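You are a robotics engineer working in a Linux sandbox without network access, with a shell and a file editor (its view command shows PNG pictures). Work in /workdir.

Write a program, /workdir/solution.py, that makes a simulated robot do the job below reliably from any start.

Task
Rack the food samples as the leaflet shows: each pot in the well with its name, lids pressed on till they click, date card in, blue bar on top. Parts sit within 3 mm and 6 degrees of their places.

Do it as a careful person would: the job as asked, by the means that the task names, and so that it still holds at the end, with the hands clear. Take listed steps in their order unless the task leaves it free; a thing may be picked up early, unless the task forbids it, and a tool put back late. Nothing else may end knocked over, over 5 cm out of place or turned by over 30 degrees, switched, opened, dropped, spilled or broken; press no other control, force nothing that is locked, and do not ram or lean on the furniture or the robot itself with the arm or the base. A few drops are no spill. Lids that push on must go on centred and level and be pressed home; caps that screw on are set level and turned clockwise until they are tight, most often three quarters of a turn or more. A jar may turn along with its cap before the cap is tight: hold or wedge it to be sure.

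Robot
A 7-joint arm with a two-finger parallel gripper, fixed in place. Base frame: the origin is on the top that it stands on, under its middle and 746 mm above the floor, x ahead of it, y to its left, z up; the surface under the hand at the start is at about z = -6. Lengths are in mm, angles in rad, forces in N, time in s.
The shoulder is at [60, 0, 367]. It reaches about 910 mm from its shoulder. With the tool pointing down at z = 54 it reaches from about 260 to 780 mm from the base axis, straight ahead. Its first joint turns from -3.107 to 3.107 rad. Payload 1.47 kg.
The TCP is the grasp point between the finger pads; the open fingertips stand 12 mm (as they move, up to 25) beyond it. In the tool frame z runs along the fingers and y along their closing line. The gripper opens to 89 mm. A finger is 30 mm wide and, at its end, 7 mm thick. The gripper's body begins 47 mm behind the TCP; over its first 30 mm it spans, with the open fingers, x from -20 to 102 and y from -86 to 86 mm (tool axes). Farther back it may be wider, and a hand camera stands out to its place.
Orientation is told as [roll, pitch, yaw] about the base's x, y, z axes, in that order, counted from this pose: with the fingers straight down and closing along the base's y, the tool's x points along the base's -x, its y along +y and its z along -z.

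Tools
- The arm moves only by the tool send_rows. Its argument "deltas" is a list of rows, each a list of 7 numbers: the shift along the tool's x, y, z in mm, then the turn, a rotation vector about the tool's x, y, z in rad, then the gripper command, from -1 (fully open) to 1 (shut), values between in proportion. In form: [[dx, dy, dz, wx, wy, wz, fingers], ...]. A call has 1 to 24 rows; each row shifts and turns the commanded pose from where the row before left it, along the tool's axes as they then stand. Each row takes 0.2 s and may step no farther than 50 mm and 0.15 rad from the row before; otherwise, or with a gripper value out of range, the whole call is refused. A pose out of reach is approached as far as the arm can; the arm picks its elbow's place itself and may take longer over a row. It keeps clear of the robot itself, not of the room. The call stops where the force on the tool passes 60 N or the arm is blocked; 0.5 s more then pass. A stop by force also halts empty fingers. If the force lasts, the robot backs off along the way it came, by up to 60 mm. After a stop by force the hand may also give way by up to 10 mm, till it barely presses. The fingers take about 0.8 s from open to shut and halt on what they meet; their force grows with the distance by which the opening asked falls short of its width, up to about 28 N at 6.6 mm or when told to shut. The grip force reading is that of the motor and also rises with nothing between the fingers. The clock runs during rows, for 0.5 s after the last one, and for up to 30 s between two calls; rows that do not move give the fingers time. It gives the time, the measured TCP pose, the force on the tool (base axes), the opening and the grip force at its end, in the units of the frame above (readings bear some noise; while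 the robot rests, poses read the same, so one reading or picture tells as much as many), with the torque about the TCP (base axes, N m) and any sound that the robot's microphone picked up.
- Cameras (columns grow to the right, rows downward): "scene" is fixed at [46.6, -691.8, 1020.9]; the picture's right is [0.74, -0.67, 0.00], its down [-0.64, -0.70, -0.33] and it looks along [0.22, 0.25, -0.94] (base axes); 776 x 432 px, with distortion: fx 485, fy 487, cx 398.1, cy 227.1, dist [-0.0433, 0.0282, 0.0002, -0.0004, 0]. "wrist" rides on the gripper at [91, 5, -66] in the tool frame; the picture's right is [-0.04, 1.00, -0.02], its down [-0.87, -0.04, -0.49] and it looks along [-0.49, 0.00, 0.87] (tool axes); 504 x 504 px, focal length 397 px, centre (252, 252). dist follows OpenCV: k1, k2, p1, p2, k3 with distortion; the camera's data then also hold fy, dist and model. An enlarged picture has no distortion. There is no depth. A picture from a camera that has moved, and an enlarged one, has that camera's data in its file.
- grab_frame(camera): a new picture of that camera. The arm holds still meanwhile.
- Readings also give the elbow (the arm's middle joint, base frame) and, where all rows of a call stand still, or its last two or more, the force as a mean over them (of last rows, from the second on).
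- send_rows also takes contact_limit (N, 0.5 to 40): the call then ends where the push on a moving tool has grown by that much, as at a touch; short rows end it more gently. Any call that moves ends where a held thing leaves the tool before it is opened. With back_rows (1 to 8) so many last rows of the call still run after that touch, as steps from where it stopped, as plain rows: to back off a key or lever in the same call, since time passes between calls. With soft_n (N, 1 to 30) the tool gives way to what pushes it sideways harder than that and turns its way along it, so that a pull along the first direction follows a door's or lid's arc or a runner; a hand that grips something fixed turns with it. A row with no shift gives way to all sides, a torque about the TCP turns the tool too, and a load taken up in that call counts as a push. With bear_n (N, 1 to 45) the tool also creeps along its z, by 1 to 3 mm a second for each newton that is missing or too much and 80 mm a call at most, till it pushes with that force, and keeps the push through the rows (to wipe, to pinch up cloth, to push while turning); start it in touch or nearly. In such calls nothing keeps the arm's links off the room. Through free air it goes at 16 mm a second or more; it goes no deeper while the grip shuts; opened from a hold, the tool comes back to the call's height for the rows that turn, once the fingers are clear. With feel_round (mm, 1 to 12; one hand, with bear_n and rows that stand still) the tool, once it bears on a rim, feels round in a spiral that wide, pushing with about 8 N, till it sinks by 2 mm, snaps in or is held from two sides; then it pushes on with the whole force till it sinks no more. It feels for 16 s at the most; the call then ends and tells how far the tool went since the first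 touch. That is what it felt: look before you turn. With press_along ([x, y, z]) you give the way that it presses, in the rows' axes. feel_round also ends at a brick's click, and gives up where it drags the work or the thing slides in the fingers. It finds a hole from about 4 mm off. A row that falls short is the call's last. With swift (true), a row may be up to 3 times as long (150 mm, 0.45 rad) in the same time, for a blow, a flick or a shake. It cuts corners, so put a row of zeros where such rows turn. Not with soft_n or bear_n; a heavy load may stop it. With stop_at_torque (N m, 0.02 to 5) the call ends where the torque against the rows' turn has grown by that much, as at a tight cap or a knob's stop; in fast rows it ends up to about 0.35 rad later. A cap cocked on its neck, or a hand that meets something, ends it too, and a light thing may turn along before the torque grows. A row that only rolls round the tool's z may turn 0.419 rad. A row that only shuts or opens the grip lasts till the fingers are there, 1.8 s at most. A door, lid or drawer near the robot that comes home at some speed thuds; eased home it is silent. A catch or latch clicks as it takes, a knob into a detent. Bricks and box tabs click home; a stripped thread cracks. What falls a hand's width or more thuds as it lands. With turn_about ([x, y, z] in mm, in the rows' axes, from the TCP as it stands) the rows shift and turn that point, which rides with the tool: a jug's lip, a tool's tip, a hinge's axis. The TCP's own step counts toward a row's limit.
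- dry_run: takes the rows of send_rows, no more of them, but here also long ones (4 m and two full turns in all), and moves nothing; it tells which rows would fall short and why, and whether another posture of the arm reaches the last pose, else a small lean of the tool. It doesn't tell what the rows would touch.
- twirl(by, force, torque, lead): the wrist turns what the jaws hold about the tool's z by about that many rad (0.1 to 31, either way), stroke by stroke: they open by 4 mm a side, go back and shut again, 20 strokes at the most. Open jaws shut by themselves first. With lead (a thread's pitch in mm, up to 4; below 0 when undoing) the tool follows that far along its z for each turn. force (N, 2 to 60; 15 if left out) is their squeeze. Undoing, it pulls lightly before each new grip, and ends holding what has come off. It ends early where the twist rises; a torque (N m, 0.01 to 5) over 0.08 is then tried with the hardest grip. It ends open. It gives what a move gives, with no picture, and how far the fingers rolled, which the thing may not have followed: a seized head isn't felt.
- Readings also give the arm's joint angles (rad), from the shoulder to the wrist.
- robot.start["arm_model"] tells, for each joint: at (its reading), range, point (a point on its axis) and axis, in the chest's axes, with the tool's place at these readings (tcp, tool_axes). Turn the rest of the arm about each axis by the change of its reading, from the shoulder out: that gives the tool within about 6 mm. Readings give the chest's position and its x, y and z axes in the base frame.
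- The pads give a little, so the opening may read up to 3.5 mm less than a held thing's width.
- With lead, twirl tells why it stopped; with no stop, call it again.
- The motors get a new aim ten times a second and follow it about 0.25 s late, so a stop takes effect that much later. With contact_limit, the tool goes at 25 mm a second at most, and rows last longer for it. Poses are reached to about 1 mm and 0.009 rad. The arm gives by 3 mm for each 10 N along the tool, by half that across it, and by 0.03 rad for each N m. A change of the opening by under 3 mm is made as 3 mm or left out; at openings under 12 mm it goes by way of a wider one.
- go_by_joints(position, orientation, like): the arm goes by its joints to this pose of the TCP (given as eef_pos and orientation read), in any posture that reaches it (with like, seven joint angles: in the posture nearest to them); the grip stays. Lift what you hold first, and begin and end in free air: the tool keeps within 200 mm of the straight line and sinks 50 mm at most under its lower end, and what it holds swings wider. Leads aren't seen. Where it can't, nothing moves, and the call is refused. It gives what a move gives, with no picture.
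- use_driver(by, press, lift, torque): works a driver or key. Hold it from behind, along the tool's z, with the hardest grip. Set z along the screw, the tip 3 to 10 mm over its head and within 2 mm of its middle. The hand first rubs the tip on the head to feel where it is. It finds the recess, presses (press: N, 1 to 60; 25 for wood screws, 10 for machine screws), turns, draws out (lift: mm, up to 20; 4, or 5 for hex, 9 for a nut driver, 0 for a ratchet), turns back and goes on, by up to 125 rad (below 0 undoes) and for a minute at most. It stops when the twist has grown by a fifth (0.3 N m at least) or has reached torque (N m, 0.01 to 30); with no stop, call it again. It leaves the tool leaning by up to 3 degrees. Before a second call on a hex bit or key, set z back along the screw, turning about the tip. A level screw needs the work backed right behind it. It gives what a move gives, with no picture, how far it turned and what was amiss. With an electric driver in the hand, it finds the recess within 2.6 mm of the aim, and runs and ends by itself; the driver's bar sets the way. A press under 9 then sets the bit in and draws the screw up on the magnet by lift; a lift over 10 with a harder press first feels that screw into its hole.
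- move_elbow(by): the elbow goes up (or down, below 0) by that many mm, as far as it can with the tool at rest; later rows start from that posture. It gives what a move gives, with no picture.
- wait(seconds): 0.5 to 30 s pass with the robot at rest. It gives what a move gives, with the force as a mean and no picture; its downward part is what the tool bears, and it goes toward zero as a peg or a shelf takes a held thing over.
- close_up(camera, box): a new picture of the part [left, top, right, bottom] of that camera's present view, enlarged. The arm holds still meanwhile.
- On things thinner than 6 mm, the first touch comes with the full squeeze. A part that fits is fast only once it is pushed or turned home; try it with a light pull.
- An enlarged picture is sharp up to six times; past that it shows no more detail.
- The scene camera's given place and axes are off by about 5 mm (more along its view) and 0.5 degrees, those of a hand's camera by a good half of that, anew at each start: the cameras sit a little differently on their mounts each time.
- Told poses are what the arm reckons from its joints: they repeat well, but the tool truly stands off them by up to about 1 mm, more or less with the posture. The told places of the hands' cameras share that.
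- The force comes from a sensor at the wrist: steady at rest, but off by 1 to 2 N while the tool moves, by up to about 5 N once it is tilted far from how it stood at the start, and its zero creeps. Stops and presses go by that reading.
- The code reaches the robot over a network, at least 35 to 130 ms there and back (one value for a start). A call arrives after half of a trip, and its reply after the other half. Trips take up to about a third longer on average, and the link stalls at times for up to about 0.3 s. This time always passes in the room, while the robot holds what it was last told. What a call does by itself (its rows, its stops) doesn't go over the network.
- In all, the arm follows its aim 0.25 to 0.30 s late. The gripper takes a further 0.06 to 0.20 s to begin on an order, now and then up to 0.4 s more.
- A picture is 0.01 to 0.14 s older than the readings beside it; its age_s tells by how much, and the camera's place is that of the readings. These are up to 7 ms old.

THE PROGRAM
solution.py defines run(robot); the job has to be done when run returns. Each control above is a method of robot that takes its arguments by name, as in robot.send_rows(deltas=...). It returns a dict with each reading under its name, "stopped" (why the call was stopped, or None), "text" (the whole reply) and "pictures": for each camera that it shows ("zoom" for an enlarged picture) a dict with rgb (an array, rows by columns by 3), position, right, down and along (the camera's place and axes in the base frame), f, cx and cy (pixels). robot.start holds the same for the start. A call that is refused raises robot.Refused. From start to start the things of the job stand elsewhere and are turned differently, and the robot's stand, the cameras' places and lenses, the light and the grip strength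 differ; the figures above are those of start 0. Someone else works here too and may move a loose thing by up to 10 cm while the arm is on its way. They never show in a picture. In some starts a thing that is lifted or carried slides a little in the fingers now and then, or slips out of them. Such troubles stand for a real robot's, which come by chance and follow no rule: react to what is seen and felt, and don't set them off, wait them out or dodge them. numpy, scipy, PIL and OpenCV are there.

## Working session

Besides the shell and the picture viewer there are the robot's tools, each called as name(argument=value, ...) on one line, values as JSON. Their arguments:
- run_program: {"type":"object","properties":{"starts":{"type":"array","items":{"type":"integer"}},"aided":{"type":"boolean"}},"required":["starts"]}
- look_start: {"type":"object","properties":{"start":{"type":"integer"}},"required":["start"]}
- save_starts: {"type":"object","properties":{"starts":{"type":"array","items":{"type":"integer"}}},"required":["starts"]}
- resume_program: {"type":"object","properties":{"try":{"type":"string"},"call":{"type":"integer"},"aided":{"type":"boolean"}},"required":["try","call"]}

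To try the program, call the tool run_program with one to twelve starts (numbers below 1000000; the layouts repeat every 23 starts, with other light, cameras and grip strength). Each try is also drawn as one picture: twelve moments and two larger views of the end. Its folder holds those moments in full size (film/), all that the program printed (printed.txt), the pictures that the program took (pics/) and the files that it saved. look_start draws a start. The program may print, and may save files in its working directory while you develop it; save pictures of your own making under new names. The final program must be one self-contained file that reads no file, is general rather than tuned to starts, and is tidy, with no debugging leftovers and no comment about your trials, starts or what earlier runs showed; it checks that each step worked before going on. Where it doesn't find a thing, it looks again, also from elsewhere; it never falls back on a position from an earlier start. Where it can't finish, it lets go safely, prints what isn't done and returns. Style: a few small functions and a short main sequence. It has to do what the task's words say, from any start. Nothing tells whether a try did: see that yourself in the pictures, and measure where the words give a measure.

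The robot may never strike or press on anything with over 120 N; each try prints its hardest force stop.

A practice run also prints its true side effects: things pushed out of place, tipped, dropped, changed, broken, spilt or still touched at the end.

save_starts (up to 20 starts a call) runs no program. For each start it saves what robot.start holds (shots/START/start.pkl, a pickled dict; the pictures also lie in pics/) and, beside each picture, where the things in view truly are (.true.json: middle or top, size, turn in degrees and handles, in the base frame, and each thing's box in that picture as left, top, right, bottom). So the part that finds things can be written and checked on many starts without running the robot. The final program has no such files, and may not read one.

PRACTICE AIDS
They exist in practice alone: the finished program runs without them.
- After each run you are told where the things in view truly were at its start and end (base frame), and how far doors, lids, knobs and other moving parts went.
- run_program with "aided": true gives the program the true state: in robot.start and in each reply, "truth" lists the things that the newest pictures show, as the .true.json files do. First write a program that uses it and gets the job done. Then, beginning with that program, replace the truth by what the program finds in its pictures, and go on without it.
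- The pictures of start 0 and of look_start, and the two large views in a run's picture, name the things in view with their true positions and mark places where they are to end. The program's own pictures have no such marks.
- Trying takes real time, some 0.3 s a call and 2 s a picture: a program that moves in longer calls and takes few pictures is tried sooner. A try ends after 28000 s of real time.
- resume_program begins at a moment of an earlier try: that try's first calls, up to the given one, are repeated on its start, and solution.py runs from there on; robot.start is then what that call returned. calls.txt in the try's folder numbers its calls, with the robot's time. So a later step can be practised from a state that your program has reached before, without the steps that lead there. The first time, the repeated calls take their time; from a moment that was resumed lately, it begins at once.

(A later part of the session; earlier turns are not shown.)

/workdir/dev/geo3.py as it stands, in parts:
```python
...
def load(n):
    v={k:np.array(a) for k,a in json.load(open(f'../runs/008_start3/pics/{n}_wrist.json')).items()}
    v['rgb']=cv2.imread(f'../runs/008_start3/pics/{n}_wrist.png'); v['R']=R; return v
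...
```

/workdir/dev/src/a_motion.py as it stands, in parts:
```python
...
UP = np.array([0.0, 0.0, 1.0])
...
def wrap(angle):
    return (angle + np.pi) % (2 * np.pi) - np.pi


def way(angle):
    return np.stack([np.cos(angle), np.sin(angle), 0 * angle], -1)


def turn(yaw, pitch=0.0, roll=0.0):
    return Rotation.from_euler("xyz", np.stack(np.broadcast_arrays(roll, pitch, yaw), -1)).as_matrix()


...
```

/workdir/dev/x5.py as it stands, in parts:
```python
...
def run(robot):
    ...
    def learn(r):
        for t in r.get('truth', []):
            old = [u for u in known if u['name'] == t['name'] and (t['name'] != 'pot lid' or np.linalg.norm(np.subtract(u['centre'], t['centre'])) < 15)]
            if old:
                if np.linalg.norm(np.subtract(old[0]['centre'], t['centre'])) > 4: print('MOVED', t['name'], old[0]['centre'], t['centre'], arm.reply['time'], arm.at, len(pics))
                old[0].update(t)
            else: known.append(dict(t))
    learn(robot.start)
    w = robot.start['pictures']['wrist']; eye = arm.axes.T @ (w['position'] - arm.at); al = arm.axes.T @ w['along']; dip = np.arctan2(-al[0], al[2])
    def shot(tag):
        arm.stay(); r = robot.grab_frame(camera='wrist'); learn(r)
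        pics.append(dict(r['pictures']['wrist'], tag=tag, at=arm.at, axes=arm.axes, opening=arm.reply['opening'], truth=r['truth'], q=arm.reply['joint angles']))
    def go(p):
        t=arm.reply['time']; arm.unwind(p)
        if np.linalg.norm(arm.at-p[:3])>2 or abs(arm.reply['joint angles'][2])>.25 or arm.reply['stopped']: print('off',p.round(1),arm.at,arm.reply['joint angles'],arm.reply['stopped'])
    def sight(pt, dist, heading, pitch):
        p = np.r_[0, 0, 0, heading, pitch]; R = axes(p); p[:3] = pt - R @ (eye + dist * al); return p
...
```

```bash
cd /workdir; grep -l MOVED runs/01[01]*/printed.txt; grep -h MOVED runs/01[01]*/printed.txt | head
cat > dev/src/b_camera.py <<'E'

# ---------------------------------------------------------------- pictures


def fingertip(opening):
    """How far the fingertips stand beyond the TCP; they swing on links of 55 mm."""
    return np.sqrt(55.0 ** 2 - (opening / 2 - 9) ** 2) - 30


def ramp(value, low, high):
    return np.clip((value - low) / (high - low), 0, 1)


class View:
    """A picture of the hand camera. mount corrects its told place (mm) and axes (mrad)."""

    def __init__(self, picture, tool_axes, opening, mount):
        self.picture, self.tool_axes = picture, tool_axes
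        self.rgb = picture["rgb"].astype(np.float32)
        self.remount(mount)
        self.clear = self.beside_fingers(opening)

    def remount(self, mount):
        told = np.stack([self.picture[key] for key in ("right", "down", "along")], 1)
        self.eye = self.picture["position"] + self.tool_axes @ mount[:3]
        self.axes = told @ Rotation.from_rotvec(mount[3:] / 1000).as_matrix()

    def beside_fingers(self, opening):
        mask = np.ones(self.rgb.shape[:2], np.uint8)
        for side in (-1, 1):
            corners = [(x, side * (opening / 2 + y), fingertip(opening) - back) for x in (-18, 18)
                       for y, back in ((-2, -3), (10, -3), (-2, 55), (40, 55))]
            pixels = self.project(self.picture["tcp"] + corners @ self.tool_axes.T)
            cv2.fillConvexPoly(mask, cv2.convexHull(pixels.astype(np.int32)), 0)
        return mask

    def project(self, points):
        local = (points - self.eye) @ self.axes
        middle = np.array([self.picture["cx"], self.picture["cy"]]) - 0.5
        return middle + self.picture["f"] * local[..., :2] / np.maximum(local[..., 2:], 1.0)

    def read(self, pixels):
        """The colours at a table of pixels, and which of them are in plain sight."""
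        pixels = np.clip(pixels, -9, 9999).astype(np.float32)
        return (cv2.remap(self.rgb, pixels, None, cv2.INTER_LINEAR, borderMode=cv2.BORDER_REPLICATE),
                cv2.remap(self.clear, pixels, None, cv2.INTER_NEAREST) > 0)

    def plan(self, middle, reach, step=2.0):
        """The picture laid onto the level plane through middle: points, colours, what is in sight."""
        line = np.arange(-reach, reach + step / 2, step)
        points = middle + np.stack(np.meshgrid(line, line, 0), -1)[:, :, 0]
        return (points, *self.read(self.project(points)))

    def edges(self, outline, reach, contrast):
        """Looks across an outline for the picture's edges: their pixels, normals and which were found."""
        points, along, outward = outline
        pixels = self.project(points)
        normal = (self.project(points + along) - pixels)[:, ::-1] * [1, -1]
        normal /= np.linalg.norm(normal, axis=1, keepdims=True) + 1e-9
        normal[np.sum((self.project(points + outward) - pixels) * normal, 1) < 0] *= -1
        scale = self.picture["f"] / np.median(np.linalg.norm(points - self.eye, axis=1))
        steps = np.arange(-1, 1.001, 0.25 / max(reach * scale, 2)) * max(reach * scale, 2)
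        line = pixels[:, None] + steps[:, None] * normal[:, None]
        aside = normal[:, None, ::-1] * [1, -1]
        inner, outer = (np.mean([self.read(line + side * normal[:, None] + k * aside)[0] for k in (-1, 0, 1)], 0)
                        for side in (-1, 1))
        strength = ndimage.gaussian_filter1d(contrast(inner, outer), 2, axis=1, mode="nearest")
        best = np.argmax(strength * (1 - 0.3 * (steps / steps[0]) ** 2), 1)
        rows = np.arange(len(best))
        seen = self.read(line)[1].all(1)
        found = seen & (strength[rows, best] > 1) & (best > 0) & (best < len(steps) - 1)
        return line[rows, best], normal, found, seen


def tones(rgb):
    """Hue in degrees, saturation and brightness."""
    hsv = cv2.cvtColor(np.float32(rgb).reshape(-1, 1, 3), cv2.COLOR_RGB2HSV).reshape(np.shape(rgb))
    return np.moveaxis(hsv, -1, 0)


def any_step(inner, outer):
    return np.linalg.norm(np.log((outer + 15) / (inner + 15)), axis=-1) / 0.06


def dark_inside(inner, outer):
    return np.log((outer.mean(-1) + 60) / (inner.mean(-1) + 60)) / 0.04


def circle(middle, radius, angles=np.linspace(0, 2 * np.pi, 36, endpoint=False)):
    """A level circle as an outline: points, directions along it and directions outward."""
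    return np.stack([middle + radius * way(angles), way(angles + np.pi / 2), way(angles)])


def stroke(start, end, outward, count=10):
    start, end = np.array(start, float), np.array(end, float)
    points = start + np.linspace(0.08, 0.92, count)[:, None] * (end - start)
    return np.stack(np.broadcast_arrays(points, (end - start) / np.linalg.norm(end - start), outward))


def oblong(middle, a, b, counts=(12, 3)):
    """The outline of a rectangle with the half sides a and b (vectors)."""
    middle, a, b = np.array(middle, float), np.array(a, float), np.array(b, float)
    return np.hstack([stroke(middle + v - u, middle + v + u, v / np.linalg.norm(v), n)
                      for u, w, n in ((a, b, counts[0]), (b, a, counts[1])) for v in (w, -w)])


def fit(views, model, guess, leeway, reaches):
    """Moves a model's numbers till its outlines lie on the pictures' edges.

    model(numbers, view) gives (outline, contrast) pairs; reaches are the search widths of the rounds.
    Gives the numbers and the share of the visible outline that matches.
    """
    guess = numbers = np.array(guess, float)
    for reach in reaches:
        marks = [[view.edges(outline, reach, contrast) for outline, contrast in model(numbers, view)] for view in views]

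        def misses(values):
            return np.concatenate([np.sum((view.project(outline[0]) - pixels) * normal, 1)[found]
                                   for view, parts in zip(views, marks)
                                   for (outline, _), (pixels, normal, found, _) in zip(model(values, view), parts)])

        def costs(values):
            miss, width = misses(values), max(0.6, reach / 3)
            return np.r_[np.sign(miss) * np.sqrt(np.log1p((miss / width) ** 2)), (values - guess) / leeway]

        numbers = least_squares(costs, numbers, x_scale=leeway, max_nfev=15, ftol=1e-4).x
    visible = sum(part[3].sum() for parts in marks for part in parts)
    return numbers, np.sum(np.abs(misses(numbers)) < 1.5) / max(visible, 20)

E
cat > dev/src/c_things.py <<'E'

# ---------------------------------------------------------------- the things
# Shapes are given for a rack whose wells are 58 mm apart; all parts share the rack's scale.
# A thing's own frame has its origin under its middle, x along it and y toward its back.

WELL_PITCH, WELL_RADIUS, WELL_FLOOR, BLOCK_TOP = 58.0, 20.7, 11.0, 34.0
SLOT = np.array([0.0, 45.0, 36.0])
WELLS = np.array([[WELL_PITCH * i, 0.0, BLOCK_TOP] for i in range(-2, 3)])
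STRIPS = WELLS + [0.0, -38.2, -27.0]


@dataclass(eq=False)
class Thing:
    name: str
    foot: np.ndarray
    yaw: float = 0.0
    scale: float = 1.0
    pitch: float = 0.0
    roll: float = 0.0

    @property
    def axes(self):
        return turn(self.yaw, self.pitch, self.roll)

    def at(self, points):
        return self.foot + self.scale * np.asarray(points) @ self.axes.T

    def outline(self, *parts):
        outline = np.hstack(parts)
        return np.stack([self.at(outline[0]), *(outline[1:] @ self.axes.T)])


RACK_EDGES = np.hstack([oblong([0, 0, BLOCK_TOP], [146.8, 0, 0], [0, 30, 0], (40, 12)),
                        oblong(SLOT, [36.4, 0, 0], [0, 9.1, 0])])
SLOT_EDGES = oblong(SLOT, [29, 0, 0], [0, 2.3, 0], (12, 1))
WELL_EDGES = [circle(well, WELL_RADIUS) for well in WELLS]


def rack_outlines(rack, empty=range(5)):
    return [(rack.outline(SLOT_EDGES, *(WELL_EDGES[i] for i in empty)), dark_inside),
            (rack.outline(RACK_EDGES), any_step)]


def mean_over(image, seen, kernel):
    """The mean of the visible part under a kernel, and the share that is visible."""
    kernel, seen = np.float32(kernel) / np.sum(kernel), np.float32(seen)
    share = cv2.filter2D(seen, -1, kernel, borderType=cv2.BORDER_CONSTANT)
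    total = cv2.filter2D(np.float32(image) * seen, -1, kernel, borderType=cv2.BORDER_CONSTANT)
    return total / np.maximum(share, 1e-3), share


def ring(inner, outer, step=2.0):
    line = np.arange(-(outer // step), outer // step + 1) * step
    radius = np.hypot(*np.meshgrid(line, line))
    return (radius >= inner) & (radius <= outer)


def peaks(score, least, apart=15):
    """Places of the local maxima, best first."""
    places = np.argwhere((score > least) & (score == ndimage.maximum_filter(score, apart)))
    return sorted(map(tuple, places), key=lambda place: -score[place])


def spot_rack(view, middle):
    """Looks for five dark wells in a row, with the blue card holder behind them."""
    points, rgb, seen = view.plan(middle, 500)
    light = np.log(rgb.min(-1) + 20)
    inside, share = mean_over(light, seen, ring(0, 15))
    hollow = (mean_over(light, seen, ring(23, 28))[0] - inside) * (share > 0.9)
    best, rack = 0.25, None
    for first, last in combinations(peaks(hollow, 0.25)[:80], 2):
        span = points[last] - points[first]
        scale = np.linalg.norm(span) / (4 * WELL_PITCH)
        row = hollow[tuple(np.linspace(first, last, 9).round().astype(int).T)]
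        score = min(row[::2].min(), row[::2].min() - row[1::2].max())
        if not 0.8 < scale < 1.2 or score < best:
            continue
        for yaw in np.arctan2(span[1], span[0]) + np.array([0, np.pi]):
            guess = Thing("rack", points[first] + span / 2 - BLOCK_TOP * scale * UP, yaw, scale)
            red, _, blue = view.read(view.project(guess.at(SLOT_EDGES[:1])))[0].mean((0, 1))
            if blue > 1.5 * red:
                best, rack = score, guess
    return rack


def calibrate(views, rack):
    """Fits the rack and the camera's mount together to views from several sides."""
    def model(values, view):
        view.remount(values[5:])
        return rack_outlines(Thing("rack", values[:3], *values[3:5]))

    leeway = [20, 20, 20, 0.1, 0.1, 3, 3, 3, 5, 5, 5]
    values, match = fit(views, model, [*rack.foot, rack.yaw, rack.scale] + [0] * 6, leeway, (12, 8, 5, 3, 1.5, 1.5))
    return Thing("rack", values[:3], *values[3:5]), values[5:], match

E
cat > dev/lib.py <<'E'
import glob, pickle, time, sys, os
exec(''.join(open(f).read() for f in sorted(glob.glob('/workdir/dev/src/*.py'))))
np.set_printoptions(suppress=True, precision=2, linewidth=200)
def mkview(p, mount=np.zeros(6)):
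    v = View(dict(p, tcp=p['at']), p['axes'], p['opening'], mount); v.tag = p.get('tag'); return v
def datasets(pat='01[01]_*'):
    for f in sorted(glob.glob(f'/workdir/runs/{pat}/views.pkl')):
        yield (f.split('/')[-2],) + pickle.load(open(f, 'rb'))
E
cat > dev/t_rack.py <<'E'
from lib import *
cal={}
for name,pics,known in datasets():
    t0=time.time(); V=[mkview(p) for p in pics]
    rack=spot_rack(V[0],np.r_[V[0].eye[:2],28]); T=[t for t in known if 'rack' in t['name']][0]
    if rack is None: print(name,'none'); continue
    r2,m,q=calibrate([v for v in V if v.tag in('cal','first')],rack)
    e=lambda r:np.r_[turn(r.yaw).T@(r.foot-[*T['centre'][:2],T['foot_top_z'][0]]),np.degrees(wrap(r.yaw-np.radians(T['yaw']))),r.scale*344-T['size'][0]]
    print(name,e(rack).round(0),e(r2).round(1),m.round(1),round(q,2),round(time.time()-t0,1)); cal[name]=(r2.foot,r2.yaw,r2.scale,m)
pickle.dump(cal,open('cal.pkl','wb'))
E
cd dev; python3 t_rack.py
```

```text
010_start12 none
010_start15 none
010_start16 [-3.  7. -1. -0. -3.] [ 0.6  1.9  0.1 -0.   0.6] [ 1.6  2.8 -2.7 -0.2  5.1  0.9] 0.98 0.4
010_start21 [-2.  1. -2. -0. -9.] [-0.7  1.7 -1.1  0.  -0.3] [ 1.3  2.9  0.3 -0.7 -3.  -1.4] 0.99 0.4
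011_start0 [-7. -5. -0.  0. -7.] [ 0.2  1.8  0.1 -0.3 -0.2] [ 4.  -0.8 -0.8  3.5 -6.   7. ] 0.96 0.5
011_start10 [ 2.  1.  4. -0. -8.] [-0.1  2.6  0.1 -0.  -0.3] [ 0.7 -1.5 -3.1 -3.5  1.5 -3.7] 0.99 0.4
011_start14 none
011_start18 none
011_start2 [-5.  1. -1. -1. -6.] [-0.2  1.4 -0.6 -0.3  0.6] [ 3.9  1.4 -3.8  2.5 -0.1 -0.7] 0.99 0.4
011_start22 none
011_start4 [-6. -1. -4. -0. -5.] [ 0.2  2.2 -0.5 -0.4  0.4] [4.2 0.9 3.3 0.3 4.3 5.9] 0.97 0.5
011_start44 [ 1.  6. -3. -0. -3.] [-0.   2.2 -0.6  0.1  0.5] [-1.2  4.3  3.9 -2.1 -0.   2.2] 0.99 0.4
011_start5 [-3. -6. -6.  4. -2.] [-0.6  2.9 -1.2  0.2 -2. ] [ 0.7  2.2  2.  -4.9 -4.2  4. ] 0.98 0.4
011_start6 none
011_start8 [  2.  -3.  -2.   0. -11.] [ 0.   2.1 -0.  -0.2 -0.4] [ 2.5  0.  -1.8 -3.5 -5.6  4.2] 0.96 0.4
```

```bash
cd /workdir && ls dev dev/src runs | head -100
```

```text
dev:
cal.pkl
geo.py
geo2.py
geo3.py
lay.py
lib.py
m.png
mont.py
plate.py
sc0.png
sc1.png
sc2.png
sc3.png
src
survey.py
sz.py
t_rack.py
x1.py
x2.py
x3.npy
x3.py
x4.py
x5.py
x_base.py

dev/src:
a_motion.py
b_camera.py
c_things.py

runs:
002_start1
006_start3
007_start3
008_start3
009_start3
010_start12
010_start15
010_start16
010_start21
011_start0
011_start1
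011_start10
011_start14
011_start18
011_start2
011_start22
011_start4
011_start44
011_start5
011_start6
011_start8
```

```bash
cd /workdir/dev && cat src/a_motion.py src/b_camera.py
```

```text
"""Racks the food samples: pots into their wells, lids clicked on, date card in, keeper bar on top.

Lengths are in mm. A pose of the hand is (x, y, z, heading, pitch): the hand camera stands out toward
the heading, the fingers lean that way by the pitch, and their closing line is always level.
"""
from dataclasses import dataclass
from itertools import combinations

import cv2
import numpy as np
from scipy import ndimage
from scipy.optimize import least_squares, linear_sum_assignment
from scipy.spatial.transform import Rotation

# ---------------------------------------------------------------- the robot

SHOULDER = np.array([60.0, 0.0, 367.0])
WRIST_BACK, WRIST_ASIDE = 247.0, 76.0
WRIST_NEAR, WRIST_FAR = 152.0, 642.0
FULL_OPEN = 88.9
MAX_SPIN = 2.7
UP = np.array([0.0, 0.0, 1.0])


class Trouble(Exception):
    """A step did not work."""


def wrap(angle):
    return (angle + np.pi) % (2 * np.pi) - np.pi


def way(angle):
    return np.stack([np.cos(angle), np.sin(angle), 0 * angle], -1)


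def turn(yaw, pitch=0.0, roll=0.0):
    return Rotation.from_euler("xyz", np.stack(np.broadcast_arrays(roll, pitch, yaw), -1)).as_matrix()


def axes(pose):
    """The tool's axes (columns) at one pose or at many."""
    return turn(pose[..., 3], -pose[..., 4], np.pi)


def bearing(point):
    """Distance and direction from the arm's first joint."""
    x, y = point[..., 0] - SHOULDER[0], point[..., 1]
    return np.hypot(x, y), np.arctan2(y, x)


def spin(pose):
    """How far the last joint stands from the middle of its range."""
    return wrap(pose[..., 3] - bearing(pose)[1])


def stretch(pose):
    """The distance from shoulder to wrist."""
    along = axes(pose)[..., 2]
    arm = pose[..., :3] - WRIST_BACK * along - SHOULDER
    ahead = np.sum(arm * along, -1)
    aside = np.linalg.norm(arm - ahead[..., None] * along, axis=-1)
    return np.hypot(ahead, aside - WRIST_ASIDE)


def shifted(pose, step):
    return np.r_[pose[:3] + step, pose[3:]]


def sweep(start, end, count):
    """Poses from start to end round the base, the last joint keeping off its stop."""
    ends = [np.r_[bearing(p), p[2], spin(p), p[4]] for p in (start, end)]
    reach, angle, z, twist, pitch = np.linspace(*ends, count).T
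    return np.c_[SHOULDER[0] + reach * np.cos(angle), reach * np.sin(angle), z, angle + twist, pitch]


class Arm:
    """Turns poses into rows and keeps the last readings."""

    def __init__(self, robot):
        self.robot = robot
        self.width = FULL_OPEN
        self.sounds = ""
        self.note(robot.start, resync=True)

    def note(self, reply, resync=False):
        self.reply = reply
        self.sounds += str(reply.get("heard", ""))
        self.at = np.array(reply["eef_pos"], float)
        self.axes = turn(*reply["orientation"][::-1]) @ np.diag([-1.0, 1.0, -1.0])
        if resync:
            self.aim, self.aim_axes = self.at, self.axes
        elif reply["stopped"]:
            self.aim = self.at
            if "measured" in reply["stopped"] or np.abs(self.axes - self.aim_axes).max() > 0.015:
                self.aim_axes = self.axes
        return reply["stopped"]

    @property
    def pose(self):
        yaw, pitch, _ = Rotation.from_matrix(self.aim_axes).as_euler("ZYX")
        return np.r_[self.aim, yaw, -pitch]

    def row(self, step=(0, 0, 0), twist=(0, 0, 0)):
        return [float(v) for v in (*step, *twist, 1 - 2 * self.width / FULL_OPEN)]

    def rows_to(self, poses, pace):
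        """The rows through these poses, and the aim after each."""
        rows, aims, at, now = [], [], self.aim, self.aim_axes
        for pose in np.atleast_2d(poses):
            step, twist = pose[:3] - at, Rotation.from_matrix(now.T @ axes(pose)).as_rotvec()
            count = 1 + int(max(np.linalg.norm(step) / pace, np.linalg.norm(twist) / 0.145))
            for _ in range(count):
                rows.append(self.row(now.T @ step / count, twist / count))
                at, now = at + step / count, now @ Rotation.from_rotvec(twist / count).as_matrix()
                aims.append((at, now))
        return rows, aims

    def send(self, poses, pace=40.0, **options):
        """Moves through the poses; gives the reason of a stop, if there was one."""
        rows, aims = self.rows_to(poses, pace)
        for first in range(0, len(rows), 24):
            self.aim, self.aim_axes = aims[first:first + 24][-1]
            if self.note(self.robot.send_rows(deltas=rows[first:first + 24], **options)):
                break
        return self.reply["stopped"]

    def move(self, poses, pace=40.0):
        """A move through free air, which has to arrive."""
        stopped = self.send(poses, pace)
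        if stopped or np.linalg.norm(self.at - self.aim) > 6:
            self.note(self.reply, resync=True)
            raise Trouble(f"the hand did not arrive ({stopped})")

    def touch(self, pose, force=3.0, pace=4.0):
        """Goes gently toward the pose and tells whether it met something."""
        return bool(self.send(pose, pace, contact_limit=force))

    def stay(self, count=1, **options):
        return self.note(self.robot.send_rows(deltas=[self.row()] * count, **options))

    def grip(self, width):
        """Sets the fingers and gives the opening that they came to."""
        self.width = min(width, FULL_OPEN)
        self.stay()
        return self.reply["opening"]

    def unwind(self, pose):
        """Goes to a pose in free air in the plain posture, elbow up."""
        like = [float(bearing(pose)[1]), 0.0, 0.0, 1.8, 0.0, 1.0, float(-spin(pose))]
        angles = Rotation.from_matrix(axes(pose) @ np.diag([-1.0, 1.0, -1.0])).as_euler("xyz")
        try:
            reply = self.robot.go_by_joints(position=pose[:3].tolist(), orientation=angles.tolist(), like=like)
        except self.robot.Refused:
            return self.move(sweep(self.pose, pose, 20)[1:])
        self.aim, self.aim_axes = pose[:3], axes(pose)
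        self.note(reply)


# ---------------------------------------------------------------- pictures


def fingertip(opening):
    """How far the fingertips stand beyond the TCP; they swing on links of 55 mm."""
    return np.sqrt(55.0 ** 2 - (opening / 2 - 9) ** 2) - 30


def ramp(value, low, high):
    return np.clip((value - low) / (high - low), 0, 1)


class View:
    """A picture of the hand camera. mount corrects its told place (mm) and axes (mrad)."""

    def __init__(self, picture, tool_axes, opening, mount):
        self.picture, self.tool_axes = picture, tool_axes
        self.rgb = picture["rgb"].astype(np.float32)
        self.remount(mount)
        self.clear = self.beside_fingers(opening)

    def remount(self, mount):
        told = np.stack([self.picture[key] for key in ("right", "down", "along")], 1)
        self.eye = self.picture["position"] + self.tool_axes @ mount[:3]
        self.axes = told @ Rotation.from_rotvec(mount[3:] / 1000).as_matrix()

    def beside_fingers(self, opening):
        mask = np.ones(self.rgb.shape[:2], np.uint8)
        for side in (-1, 1):
            corners = [(x, side * (opening / 2 + y), fingertip(opening) - back) for x in (-18, 18)
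                       for y, back in ((-2, -3), (10, -3), (-2, 55), (40, 55))]
            pixels = self.project(self.picture["tcp"] + corners @ self.tool_axes.T)
            cv2.fillConvexPoly(mask, cv2.convexHull(pixels.astype(np.int32)), 0)
        return mask

    def project(self, points):
        local = (points - self.eye) @ self.axes
        middle = np.array([self.picture["cx"], self.picture["cy"]]) - 0.5
        return middle + self.picture["f"] * local[..., :2] / np.maximum(local[..., 2:], 1.0)

    def read(self, pixels):
        """The colours at a table of pixels, and which of them are in plain sight."""
        pixels = np.clip(pixels, -9, 9999).astype(np.float32)
        return (cv2.remap(self.rgb, pixels, None, cv2.INTER_LINEAR, borderMode=cv2.BORDER_REPLICATE),
                cv2.remap(self.clear, pixels, None, cv2.INTER_NEAREST) > 0)

    def plan(self, middle, reach, step=2.0):
        """The picture laid onto the level plane through middle: points, colours, what is in sight."""
        line = np.arange(-reach, reach + step / 2, step)
        points = middle + np.stack(np.meshgrid(line, line, 0), -1)[:, :, 0]
        return (points, *self.read(self.project(points)))

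    def edges(self, outline, reach, contrast):
        """Looks across an outline for the picture's edges: their pixels, normals and which were found."""
        points, along, outward = outline
        pixels = self.project(points)
        normal = (self.project(points + along) - pixels)[:, ::-1] * [1, -1]
        normal /= np.linalg.norm(normal, axis=1, keepdims=True) + 1e-9
        normal[np.sum((self.project(points + outward) - pixels) * normal, 1) < 0] *= -1
        scale = self.picture["f"] / np.median(np.linalg.norm(points - self.eye, axis=1))
        steps = np.arange(-1, 1.001, 0.25 / max(reach * scale, 2)) * max(reach * scale, 2)
        line = pixels[:, None] + steps[:, None] * normal[:, None]
        aside = normal[:, None, ::-1] * [1, -1]
        inner, outer = (np.mean([self.read(line + side * normal[:, None] + k * aside)[0] for k in (-1, 0, 1)], 0)
                        for side in (-1, 1))
        strength = ndimage.gaussian_filter1d(contrast(inner, outer), 2, axis=1, mode="nearest")
        best = np.argmax(strength * (1 - 0.3 * (steps / steps[0]) ** 2), 1)
        rows = np.arange(len(best))
        seen = self.read(line)[1].all(1)
        found = seen & (strength[rows, best] > 1) & (best > 0) & (best < len(steps) - 1)
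        return line[rows, best], normal, found, seen


def tones(rgb):
    """Hue in degrees, saturation and brightness."""
    hsv = cv2.cvtColor(np.float32(rgb).reshape(-1, 1, 3), cv2.COLOR_RGB2HSV).reshape(np.shape(rgb))
    return np.moveaxis(hsv, -1, 0)


def any_step(inner, outer):
    return np.linalg.norm(np.log((outer + 15) / (inner + 15)), axis=-1) / 0.06


def dark_inside(inner, outer):
    return np.log((outer.mean(-1) + 60) / (inner.mean(-1) + 60)) / 0.04


def circle(middle, radius, angles=np.linspace(0, 2 * np.pi, 36, endpoint=False)):
    """A level circle as an outline: points, directions along it and directions outward."""
    return np.stack([middle + radius * way(angles), way(angles + np.pi / 2), way(angles)])


def stroke(start, end, outward, count=10):
    start, end = np.array(start, float), np.array(end, float)
    points = start + np.linspace(0.08, 0.92, count)[:, None] * (end - start)
    return np.stack(np.broadcast_arrays(points, (end - start) / np.linalg.norm(end - start), outward))


def oblong(middle, a, b, counts=(12, 3)):
    """The outline of a rectangle with the half sides a and b (vectors)."""
    middle, a, b = np.array(middle, float), np.array(a, float), np.array(b, float)
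    return np.hstack([stroke(middle + v - u, middle + v + u, v / np.linalg.norm(v), n)
                      for u, w, n in ((a, b, counts[0]), (b, a, counts[1])) for v in (w, -w)])


def fit(views, model, guess, leeway, reaches):
    """Moves a model's numbers till its outlines lie on the pictures' edges.

    model(numbers, view) gives (outline, contrast) pairs; reaches are the search widths of the rounds.
    Gives the numbers and the share of the visible outline that matches.
    """
    guess = numbers = np.array(guess, float)
    for reach in reaches:
        marks = [[view.edges(outline, reach, contrast) for outline, contrast in model(numbers, view)] for view in views]

        def misses(values):
            return np.concatenate([np.sum((view.project(outline[0]) - pixels) * normal, 1)[found]
                                   for view, parts in zip(views, marks)
                                   for (outline, _), (pixels, normal, found, _) in zip(model(values, view), parts)])

        def costs(values):
            miss, width = misses(values), max(0.6, reach / 3)
            return np.r_[np.sign(miss) * np.sqrt(np.log1p((miss / width) ** 2)), (values - guess) / leeway]

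        numbers = least_squares(costs, numbers, x_scale=leeway, max_nfev=15, ftol=1e-4).x
    visible = sum(part[3].sum() for parts in marks for part in parts)
    return numbers, np.sum(np.abs(misses(numbers)) < 1.5) / max(visible, 20)
```

```bash
cd /workdir/dev && cat src/c_things.py lib.py t_rack.py lay.py x5.py
```

```text
# ---------------------------------------------------------------- the things
# Shapes are given for a rack whose wells are 58 mm apart; all parts share the rack's scale.
# A thing's own frame has its origin under its middle, x along it and y toward its back.

WELL_PITCH, WELL_RADIUS, WELL_FLOOR, BLOCK_TOP = 58.0, 20.7, 11.0, 34.0
SLOT = np.array([0.0, 45.0, 36.0])
WELLS = np.array([[WELL_PITCH * i, 0.0, BLOCK_TOP] for i in range(-2, 3)])
STRIPS = WELLS + [0.0, -38.2, -27.0]


@dataclass(eq=False)
class Thing:
    name: str
    foot: np.ndarray
    yaw: float = 0.0
    scale: float = 1.0
    pitch: float = 0.0
    roll: float = 0.0

    @property
    def axes(self):
        return turn(self.yaw, self.pitch, self.roll)

    def at(self, points):
        return self.foot + self.scale * np.asarray(points) @ self.axes.T

    def outline(self, *parts):
        outline = np.hstack(parts)
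        return np.stack([self.at(outline[0]), *(outline[1:] @ self.axes.T)])


RACK_EDGES = np.hstack([oblong([0, 0, BLOCK_TOP], [146.8, 0, 0], [0, 30, 0], (40, 12)),
                        oblong(SLOT, [36.4, 0, 0], [0, 9.1, 0])])
SLOT_EDGES = oblong(SLOT, [29, 0, 0], [0, 2.3, 0], (12, 1))
WELL_EDGES = [circle(well, WELL_RADIUS) for well in WELLS]


def rack_outlines(rack, empty=range(5)):
    return [(rack.outline(SLOT_EDGES, *(WELL_EDGES[i] for i in empty)), dark_inside),
            (rack.outline(RACK_EDGES), any_step)]


def mean_over(image, seen, kernel):
    """The mean of the visible part under a kernel, and the share that is visible."""
    kernel, seen = np.float32(kernel) / np.sum(kernel), np.float32(seen)
    share = cv2.filter2D(seen, -1, kernel, borderType=cv2.BORDER_CONSTANT)
    total = cv2.filter2D(np.float32(image) * seen, -1, kernel, borderType=cv2.BORDER_CONSTANT)
    return total / np.maximum(share, 1e-3), share


def ring(inner, outer, step=2.0):
    line = np.arange(-(outer // step), outer // step + 1) * step
    radius = np.hypot(*np.meshgrid(line, line))
    return (radius >= inner) & (radius <= outer)


def peaks(score, least, apart=15):
    """Places of the local maxima, best first."""
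    places = np.argwhere((score > least) & (score == ndimage.maximum_filter(score, apart)))
    return sorted(map(tuple, places), key=lambda place: -score[place])


def spot_rack(view, middle):
    """Looks for five dark wells in a row, with the blue card holder behind them."""
    points, rgb, seen = view.plan(middle, 500)
    light = np.log(rgb.min(-1) + 20)
    inside, share = mean_over(light, seen, ring(0, 15))
    hollow = (mean_over(light, seen, ring(23, 28))[0] - inside) * (share > 0.9)
    best, rack = 0.25, None
    for first, last in combinations(peaks(hollow, 0.25)[:80], 2):
        span = points[last] - points[first]
        scale = np.linalg.norm(span) / (4 * WELL_PITCH)
        row = hollow[tuple(np.linspace(first, last, 9).round().astype(int).T)]
        score = min(row[::2].min(), row[::2].min() - row[1::2].max())
        if not 0.8 < scale < 1.2 or score < best:
            continue
        for yaw in np.arctan2(span[1], span[0]) + np.array([0, np.pi]):
            guess = Thing("rack", points[first] + span / 2 - BLOCK_TOP * scale * UP, yaw, scale)
            red, _, blue = view.read(view.project(guess.at(SLOT_EDGES[:1])))[0].mean((0, 1))
            if blue > 1.5 * red:
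                best, rack = score, guess
    return rack


def calibrate(views, rack):
    """Fits the rack and the camera's mount together to views from several sides."""
    def model(values, view):
        view.remount(values[5:])
        return rack_outlines(Thing("rack", values[:3], *values[3:5]))

    leeway = [20, 20, 20, 0.1, 0.1, 3, 3, 3, 5, 5, 5]
    values, match = fit(views, model, [*rack.foot, rack.yaw, rack.scale] + [0] * 6, leeway, (12, 8, 5, 3, 1.5, 1.5))
    return Thing("rack", values[:3], *values[3:5]), values[5:], match

import glob, pickle, time, sys, os
exec(''.join(open(f).read() for f in sorted(glob.glob('/workdir/dev/src/*.py'))))
np.set_printoptions(suppress=True, precision=2, linewidth=200)
def mkview(p, mount=np.zeros(6)):
    v = View(dict(p, tcp=p['at']), p['axes'], p['opening'], mount); v.tag = p.get('tag'); return v
def datasets(pat='01[01]_*'):
    for f in sorted(glob.glob(f'/workdir/runs/{pat}/views.pkl')):
        yield (f.split('/')[-2],) + pickle.load(open(f, 'rb'))
from lib import *
cal={}
for name,pics,known in datasets():
    t0=time.time(); V=[mkview(p) for p in pics]
    rack=spot_rack(V[0],np.r_[V[0].eye[:2],28]); T=[t for t in known if 'rack' in t['name']][0]
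    if rack is None: print(name,'none'); continue
    r2,m,q=calibrate([v for v in V if v.tag in('cal','first')],rack)
    e=lambda r:np.r_[turn(r.yaw).T@(r.foot-[*T['centre'][:2],T['foot_top_z'][0]]),np.degrees(wrap(r.yaw-np.radians(T['yaw']))),r.scale*344-T['size'][0]]
    print(name,e(rack).round(0),e(r2).round(1),m.round(1),round(q,2),round(time.time()-t0,1)); cal[name]=(r2.foot,r2.yaw,r2.scale,m)
pickle.dump(cal,open('cal.pkl','wb'))
import pickle, json, numpy as np, glob, os
def layout(L):
    th=[]
    for s in range(L,200,23):
        if not os.path.exists(f'/workdir/shots/{s}'): continue
        for c in ('scene','wrist'):
            for t in json.load(open(f'/workdir/shots/{s}/pics/000_{c}.true.json'))['things']:
                if not any(u['name']==t['name'] and np.hypot(*(np.array(u['centre'][:2])-t['centre'][:2]))<15 for u in th): th.append(t)
    return th
if __name__=='__main__':
  for L in range(23):
    th=layout(L)
    g=lambda n:[t for t in th if n in t['name']]
    r=lambda t:int(np.hypot(*t['centre'][:2]))
    rk=g('rack')[0]; a=np.radians(rk['yaw']); R=np.array([[np.cos(a),np.sin(a)],[-np.sin(a),np.cos(a)]])
    rel=lambda t:(R@(np.array(t['centre'][:2])-rk['centre'][:2])).round().astype(int).tolist()
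    print(L,len(th),'rack',rk['centre'][:2],rk['yaw'],rk['size'],rk['foot_top_z'][0],'lids',sorted(r(t) for t in g('lid')),'card',r(g('date')[0]),(g('date')[0]['yaw']-rk['yaw']),'leaf',rel(g('leaf')[0]),g('leaf')[0]['yaw']-rk['yaw'],'bar',r(g('bar')[0]))
    print('     pots',[(int(t['centre'][0]),int(t['centre'][1]),r(t)) for t in sorted(g('sample pot'),key=r)])
import pickle
def run(robot):
    arm = Arm(robot); pics = []; known = []
    def learn(r):
        for t in r.get('truth', []):
            old = [u for u in known if u['name'] == t['name'] and (t['name'] != 'pot lid' or np.linalg.norm(np.subtract(u['centre'], t['centre'])) < 15)]
            if old:
                if np.linalg.norm(np.subtract(old[0]['centre'], t['centre'])) > 4: print('MOVED', t['name'], old[0]['centre'], t['centre'], arm.reply['time'], arm.at, len(pics))
                old[0].update(t)
            else: known.append(dict(t))
    learn(robot.start)
    w = robot.start['pictures']['wrist']; eye = arm.axes.T @ (w['position'] - arm.at); al = arm.axes.T @ w['along']; dip = np.arctan2(-al[0], al[2])
    def shot(tag):
        arm.stay(); r = robot.grab_frame(camera='wrist'); learn(r)
        pics.append(dict(r['pictures']['wrist'], tag=tag, at=arm.at, axes=arm.axes, opening=arm.reply['opening'], truth=r['truth'], q=arm.reply['joint angles']))
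    def go(p):
        t=arm.reply['time']; arm.unwind(p)
        if np.linalg.norm(arm.at-p[:3])>2 or abs(arm.reply['joint angles'][2])>.25 or arm.reply['stopped']: print('off',p.round(1),arm.at,arm.reply['joint angles'],arm.reply['stopped'])
    def sight(pt, dist, heading, pitch):
        p = np.r_[0, 0, 0, heading, pitch]; R = axes(p); p[:3] = pt - R @ (eye + dist * al); return p
    def above(pt, h):
        r, az = bearing(pt); r = np.clip(r, 230, 800); rc = np.clip(r, 430, 700); pt = np.r_[SHOULDER[:2], 0] + r * way(az)
        return sight(pt, np.hypot(h, r - rc), az, dip + np.arctan2(r - rc, h))
    p0 = arm.pose; arm.move(shifted(p0, UP * (380 - p0[2])))
    arm.unwind(above(np.r_[60, 0, 0] + 480 * way(bearing(p0)[1]), 700)); shot('first')
    g = lambda n: [t for t in known if n in t['name']]
    rk = g('rack')[0]; c = np.r_[rk['centre'][:2], 30]; yaw = np.radians(rk['yaw']); az = bearing(c)[1]
    go(sight(c, 400, az, dip)); shot('cal')
    for sp in (-2.1, -0.7, 0.7, 2.1):
        go(sight(c, 300, az + sp, 0.0)); shot('cal')
    go(sight(c, 450, az, dip))
    for u, v in [(0, -150), (-330, -130), (-330, 130), (0, 170), (300, 130), (300, -150)]:
        go(above(c + turn(yaw) @ [u, v, 0], 600)); shot('survey')
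    for t in sorted(g('pot') + g('date') + g('bar'), key=lambda t: bearing(np.array(t['centre']))[1]):
        pt = np.array(t['centre']); r, az = bearing(pt)
        if t['name'] == 'pot lid' and t not in g('lid')[:3]: continue
        pitch = min((p for p in np.arange(-.6, .95, .05) if WRIST_NEAR < stretch(np.r_[pt[:2] - way(az)[:2] * 8 * p, 45, az, p]) < WRIST_FAR), key=abs, default=.9)
        behind = (turn(yaw).T @ (pt - c))[1] > 60 and abs(pitch) < .3
        hd = az + np.clip(wrap(yaw - np.pi / 2 - az), -2.5, 2.5) if behind else az
        ps = [sight(pt, 215, hd, 0 if behind else pitch)]
        if 'date' in t['name']: ps = [sight(pt + [0, 0, 15], 230, az + np.clip(wrap(np.radians(t['yaw']) - np.pi / 2 - az), -2.2, 2.2) + d, 0) for d in (-.5, .5)]
        if 'bar' in t['name']: ps = [sight(pt, 400, min(np.radians(t['yaw']) + np.array([-1, 1]) * np.pi / 2, key=lambda h: abs(wrap(h - az))), .3)]
        try:
            a = arm.pose; go(np.r_[a[:2], max(a[2], 240), a[3:]]); go(np.r_[ps[0][:2], max(ps[0][2], 240), ps[0][3:]])
            for p in ps: go(p); shot(t['name'])
        except Trouble as e: print(t['name'], e, arm.reply['joint angles'], ps[0].round(2))
    robot.close_up(camera='wrist',box=[0,0,84,84])
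    pickle.dump((pics, known), open('views.pkl', 'wb'))
```

```bash
cd /workdir/dev && cat mont.py && cat > v1.py <<'E'
from lib import *
ims=[]
for name,pics,known in datasets():
    if name in ('010_start12','010_start15','011_start14','011_start18','011_start22','011_start6'):
        ims.append(pics[0]['rgb']); print(name, pics[0]['position'], [t['centre'] for t in known if 'rack' in t['name']])
cv2.imwrite('m.png',np.vstack([np.hstack(ims[:3]),np.hstack(ims[3:])])[...,::-1])
E
python3 v1.py; nproc
```

```text
import sys, cv2, numpy as np
out=sys.argv[1]; cols=int(sys.argv[2]); W=int(sys.argv[3]); fs=sys.argv[4:]
ims=[]
for f in fs:
    im=cv2.imread(f); im=cv2.resize(im,(W,int(im.shape[0]*W/im.shape[1])),interpolation=cv2.INTER_AREA)
    cv2.putText(im,f.split('/')[-1][:-4],(3,14),0,0.5,(0,255,255),1); ims.append(im)
H=max(i.shape[0] for i in ims); ims=[np.pad(i,((0,H-i.shape[0]),(0,0),(0,0))) for i in ims]
while len(ims)%cols: ims.append(ims[0]*0)
cv2.imwrite(out,np.vstack([np.hstack(ims[i:i+cols]) for i in range(0,len(ims),cols)]))
010_start12 [ 66.4 480.6 699.9] [[294.0, 318.0, 41.0]]
010_start15 [198.5 459.9 699.7] [[516.0, 282.0, 41.0]]
011_start14 [534.7 -84.2 698.6] [[293.0, -312.0, 38.0]]
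011_start18 [537.5  61.3 699.2] [[359.0, 291.0, 45.0]]
011_start22 [487.1 217.9 699.3] [[558.0, -162.0, 38.0]]
011_start6 [ 527.4 -116.   699. ] [[237.0, -252.0, 44.0]]
2
```

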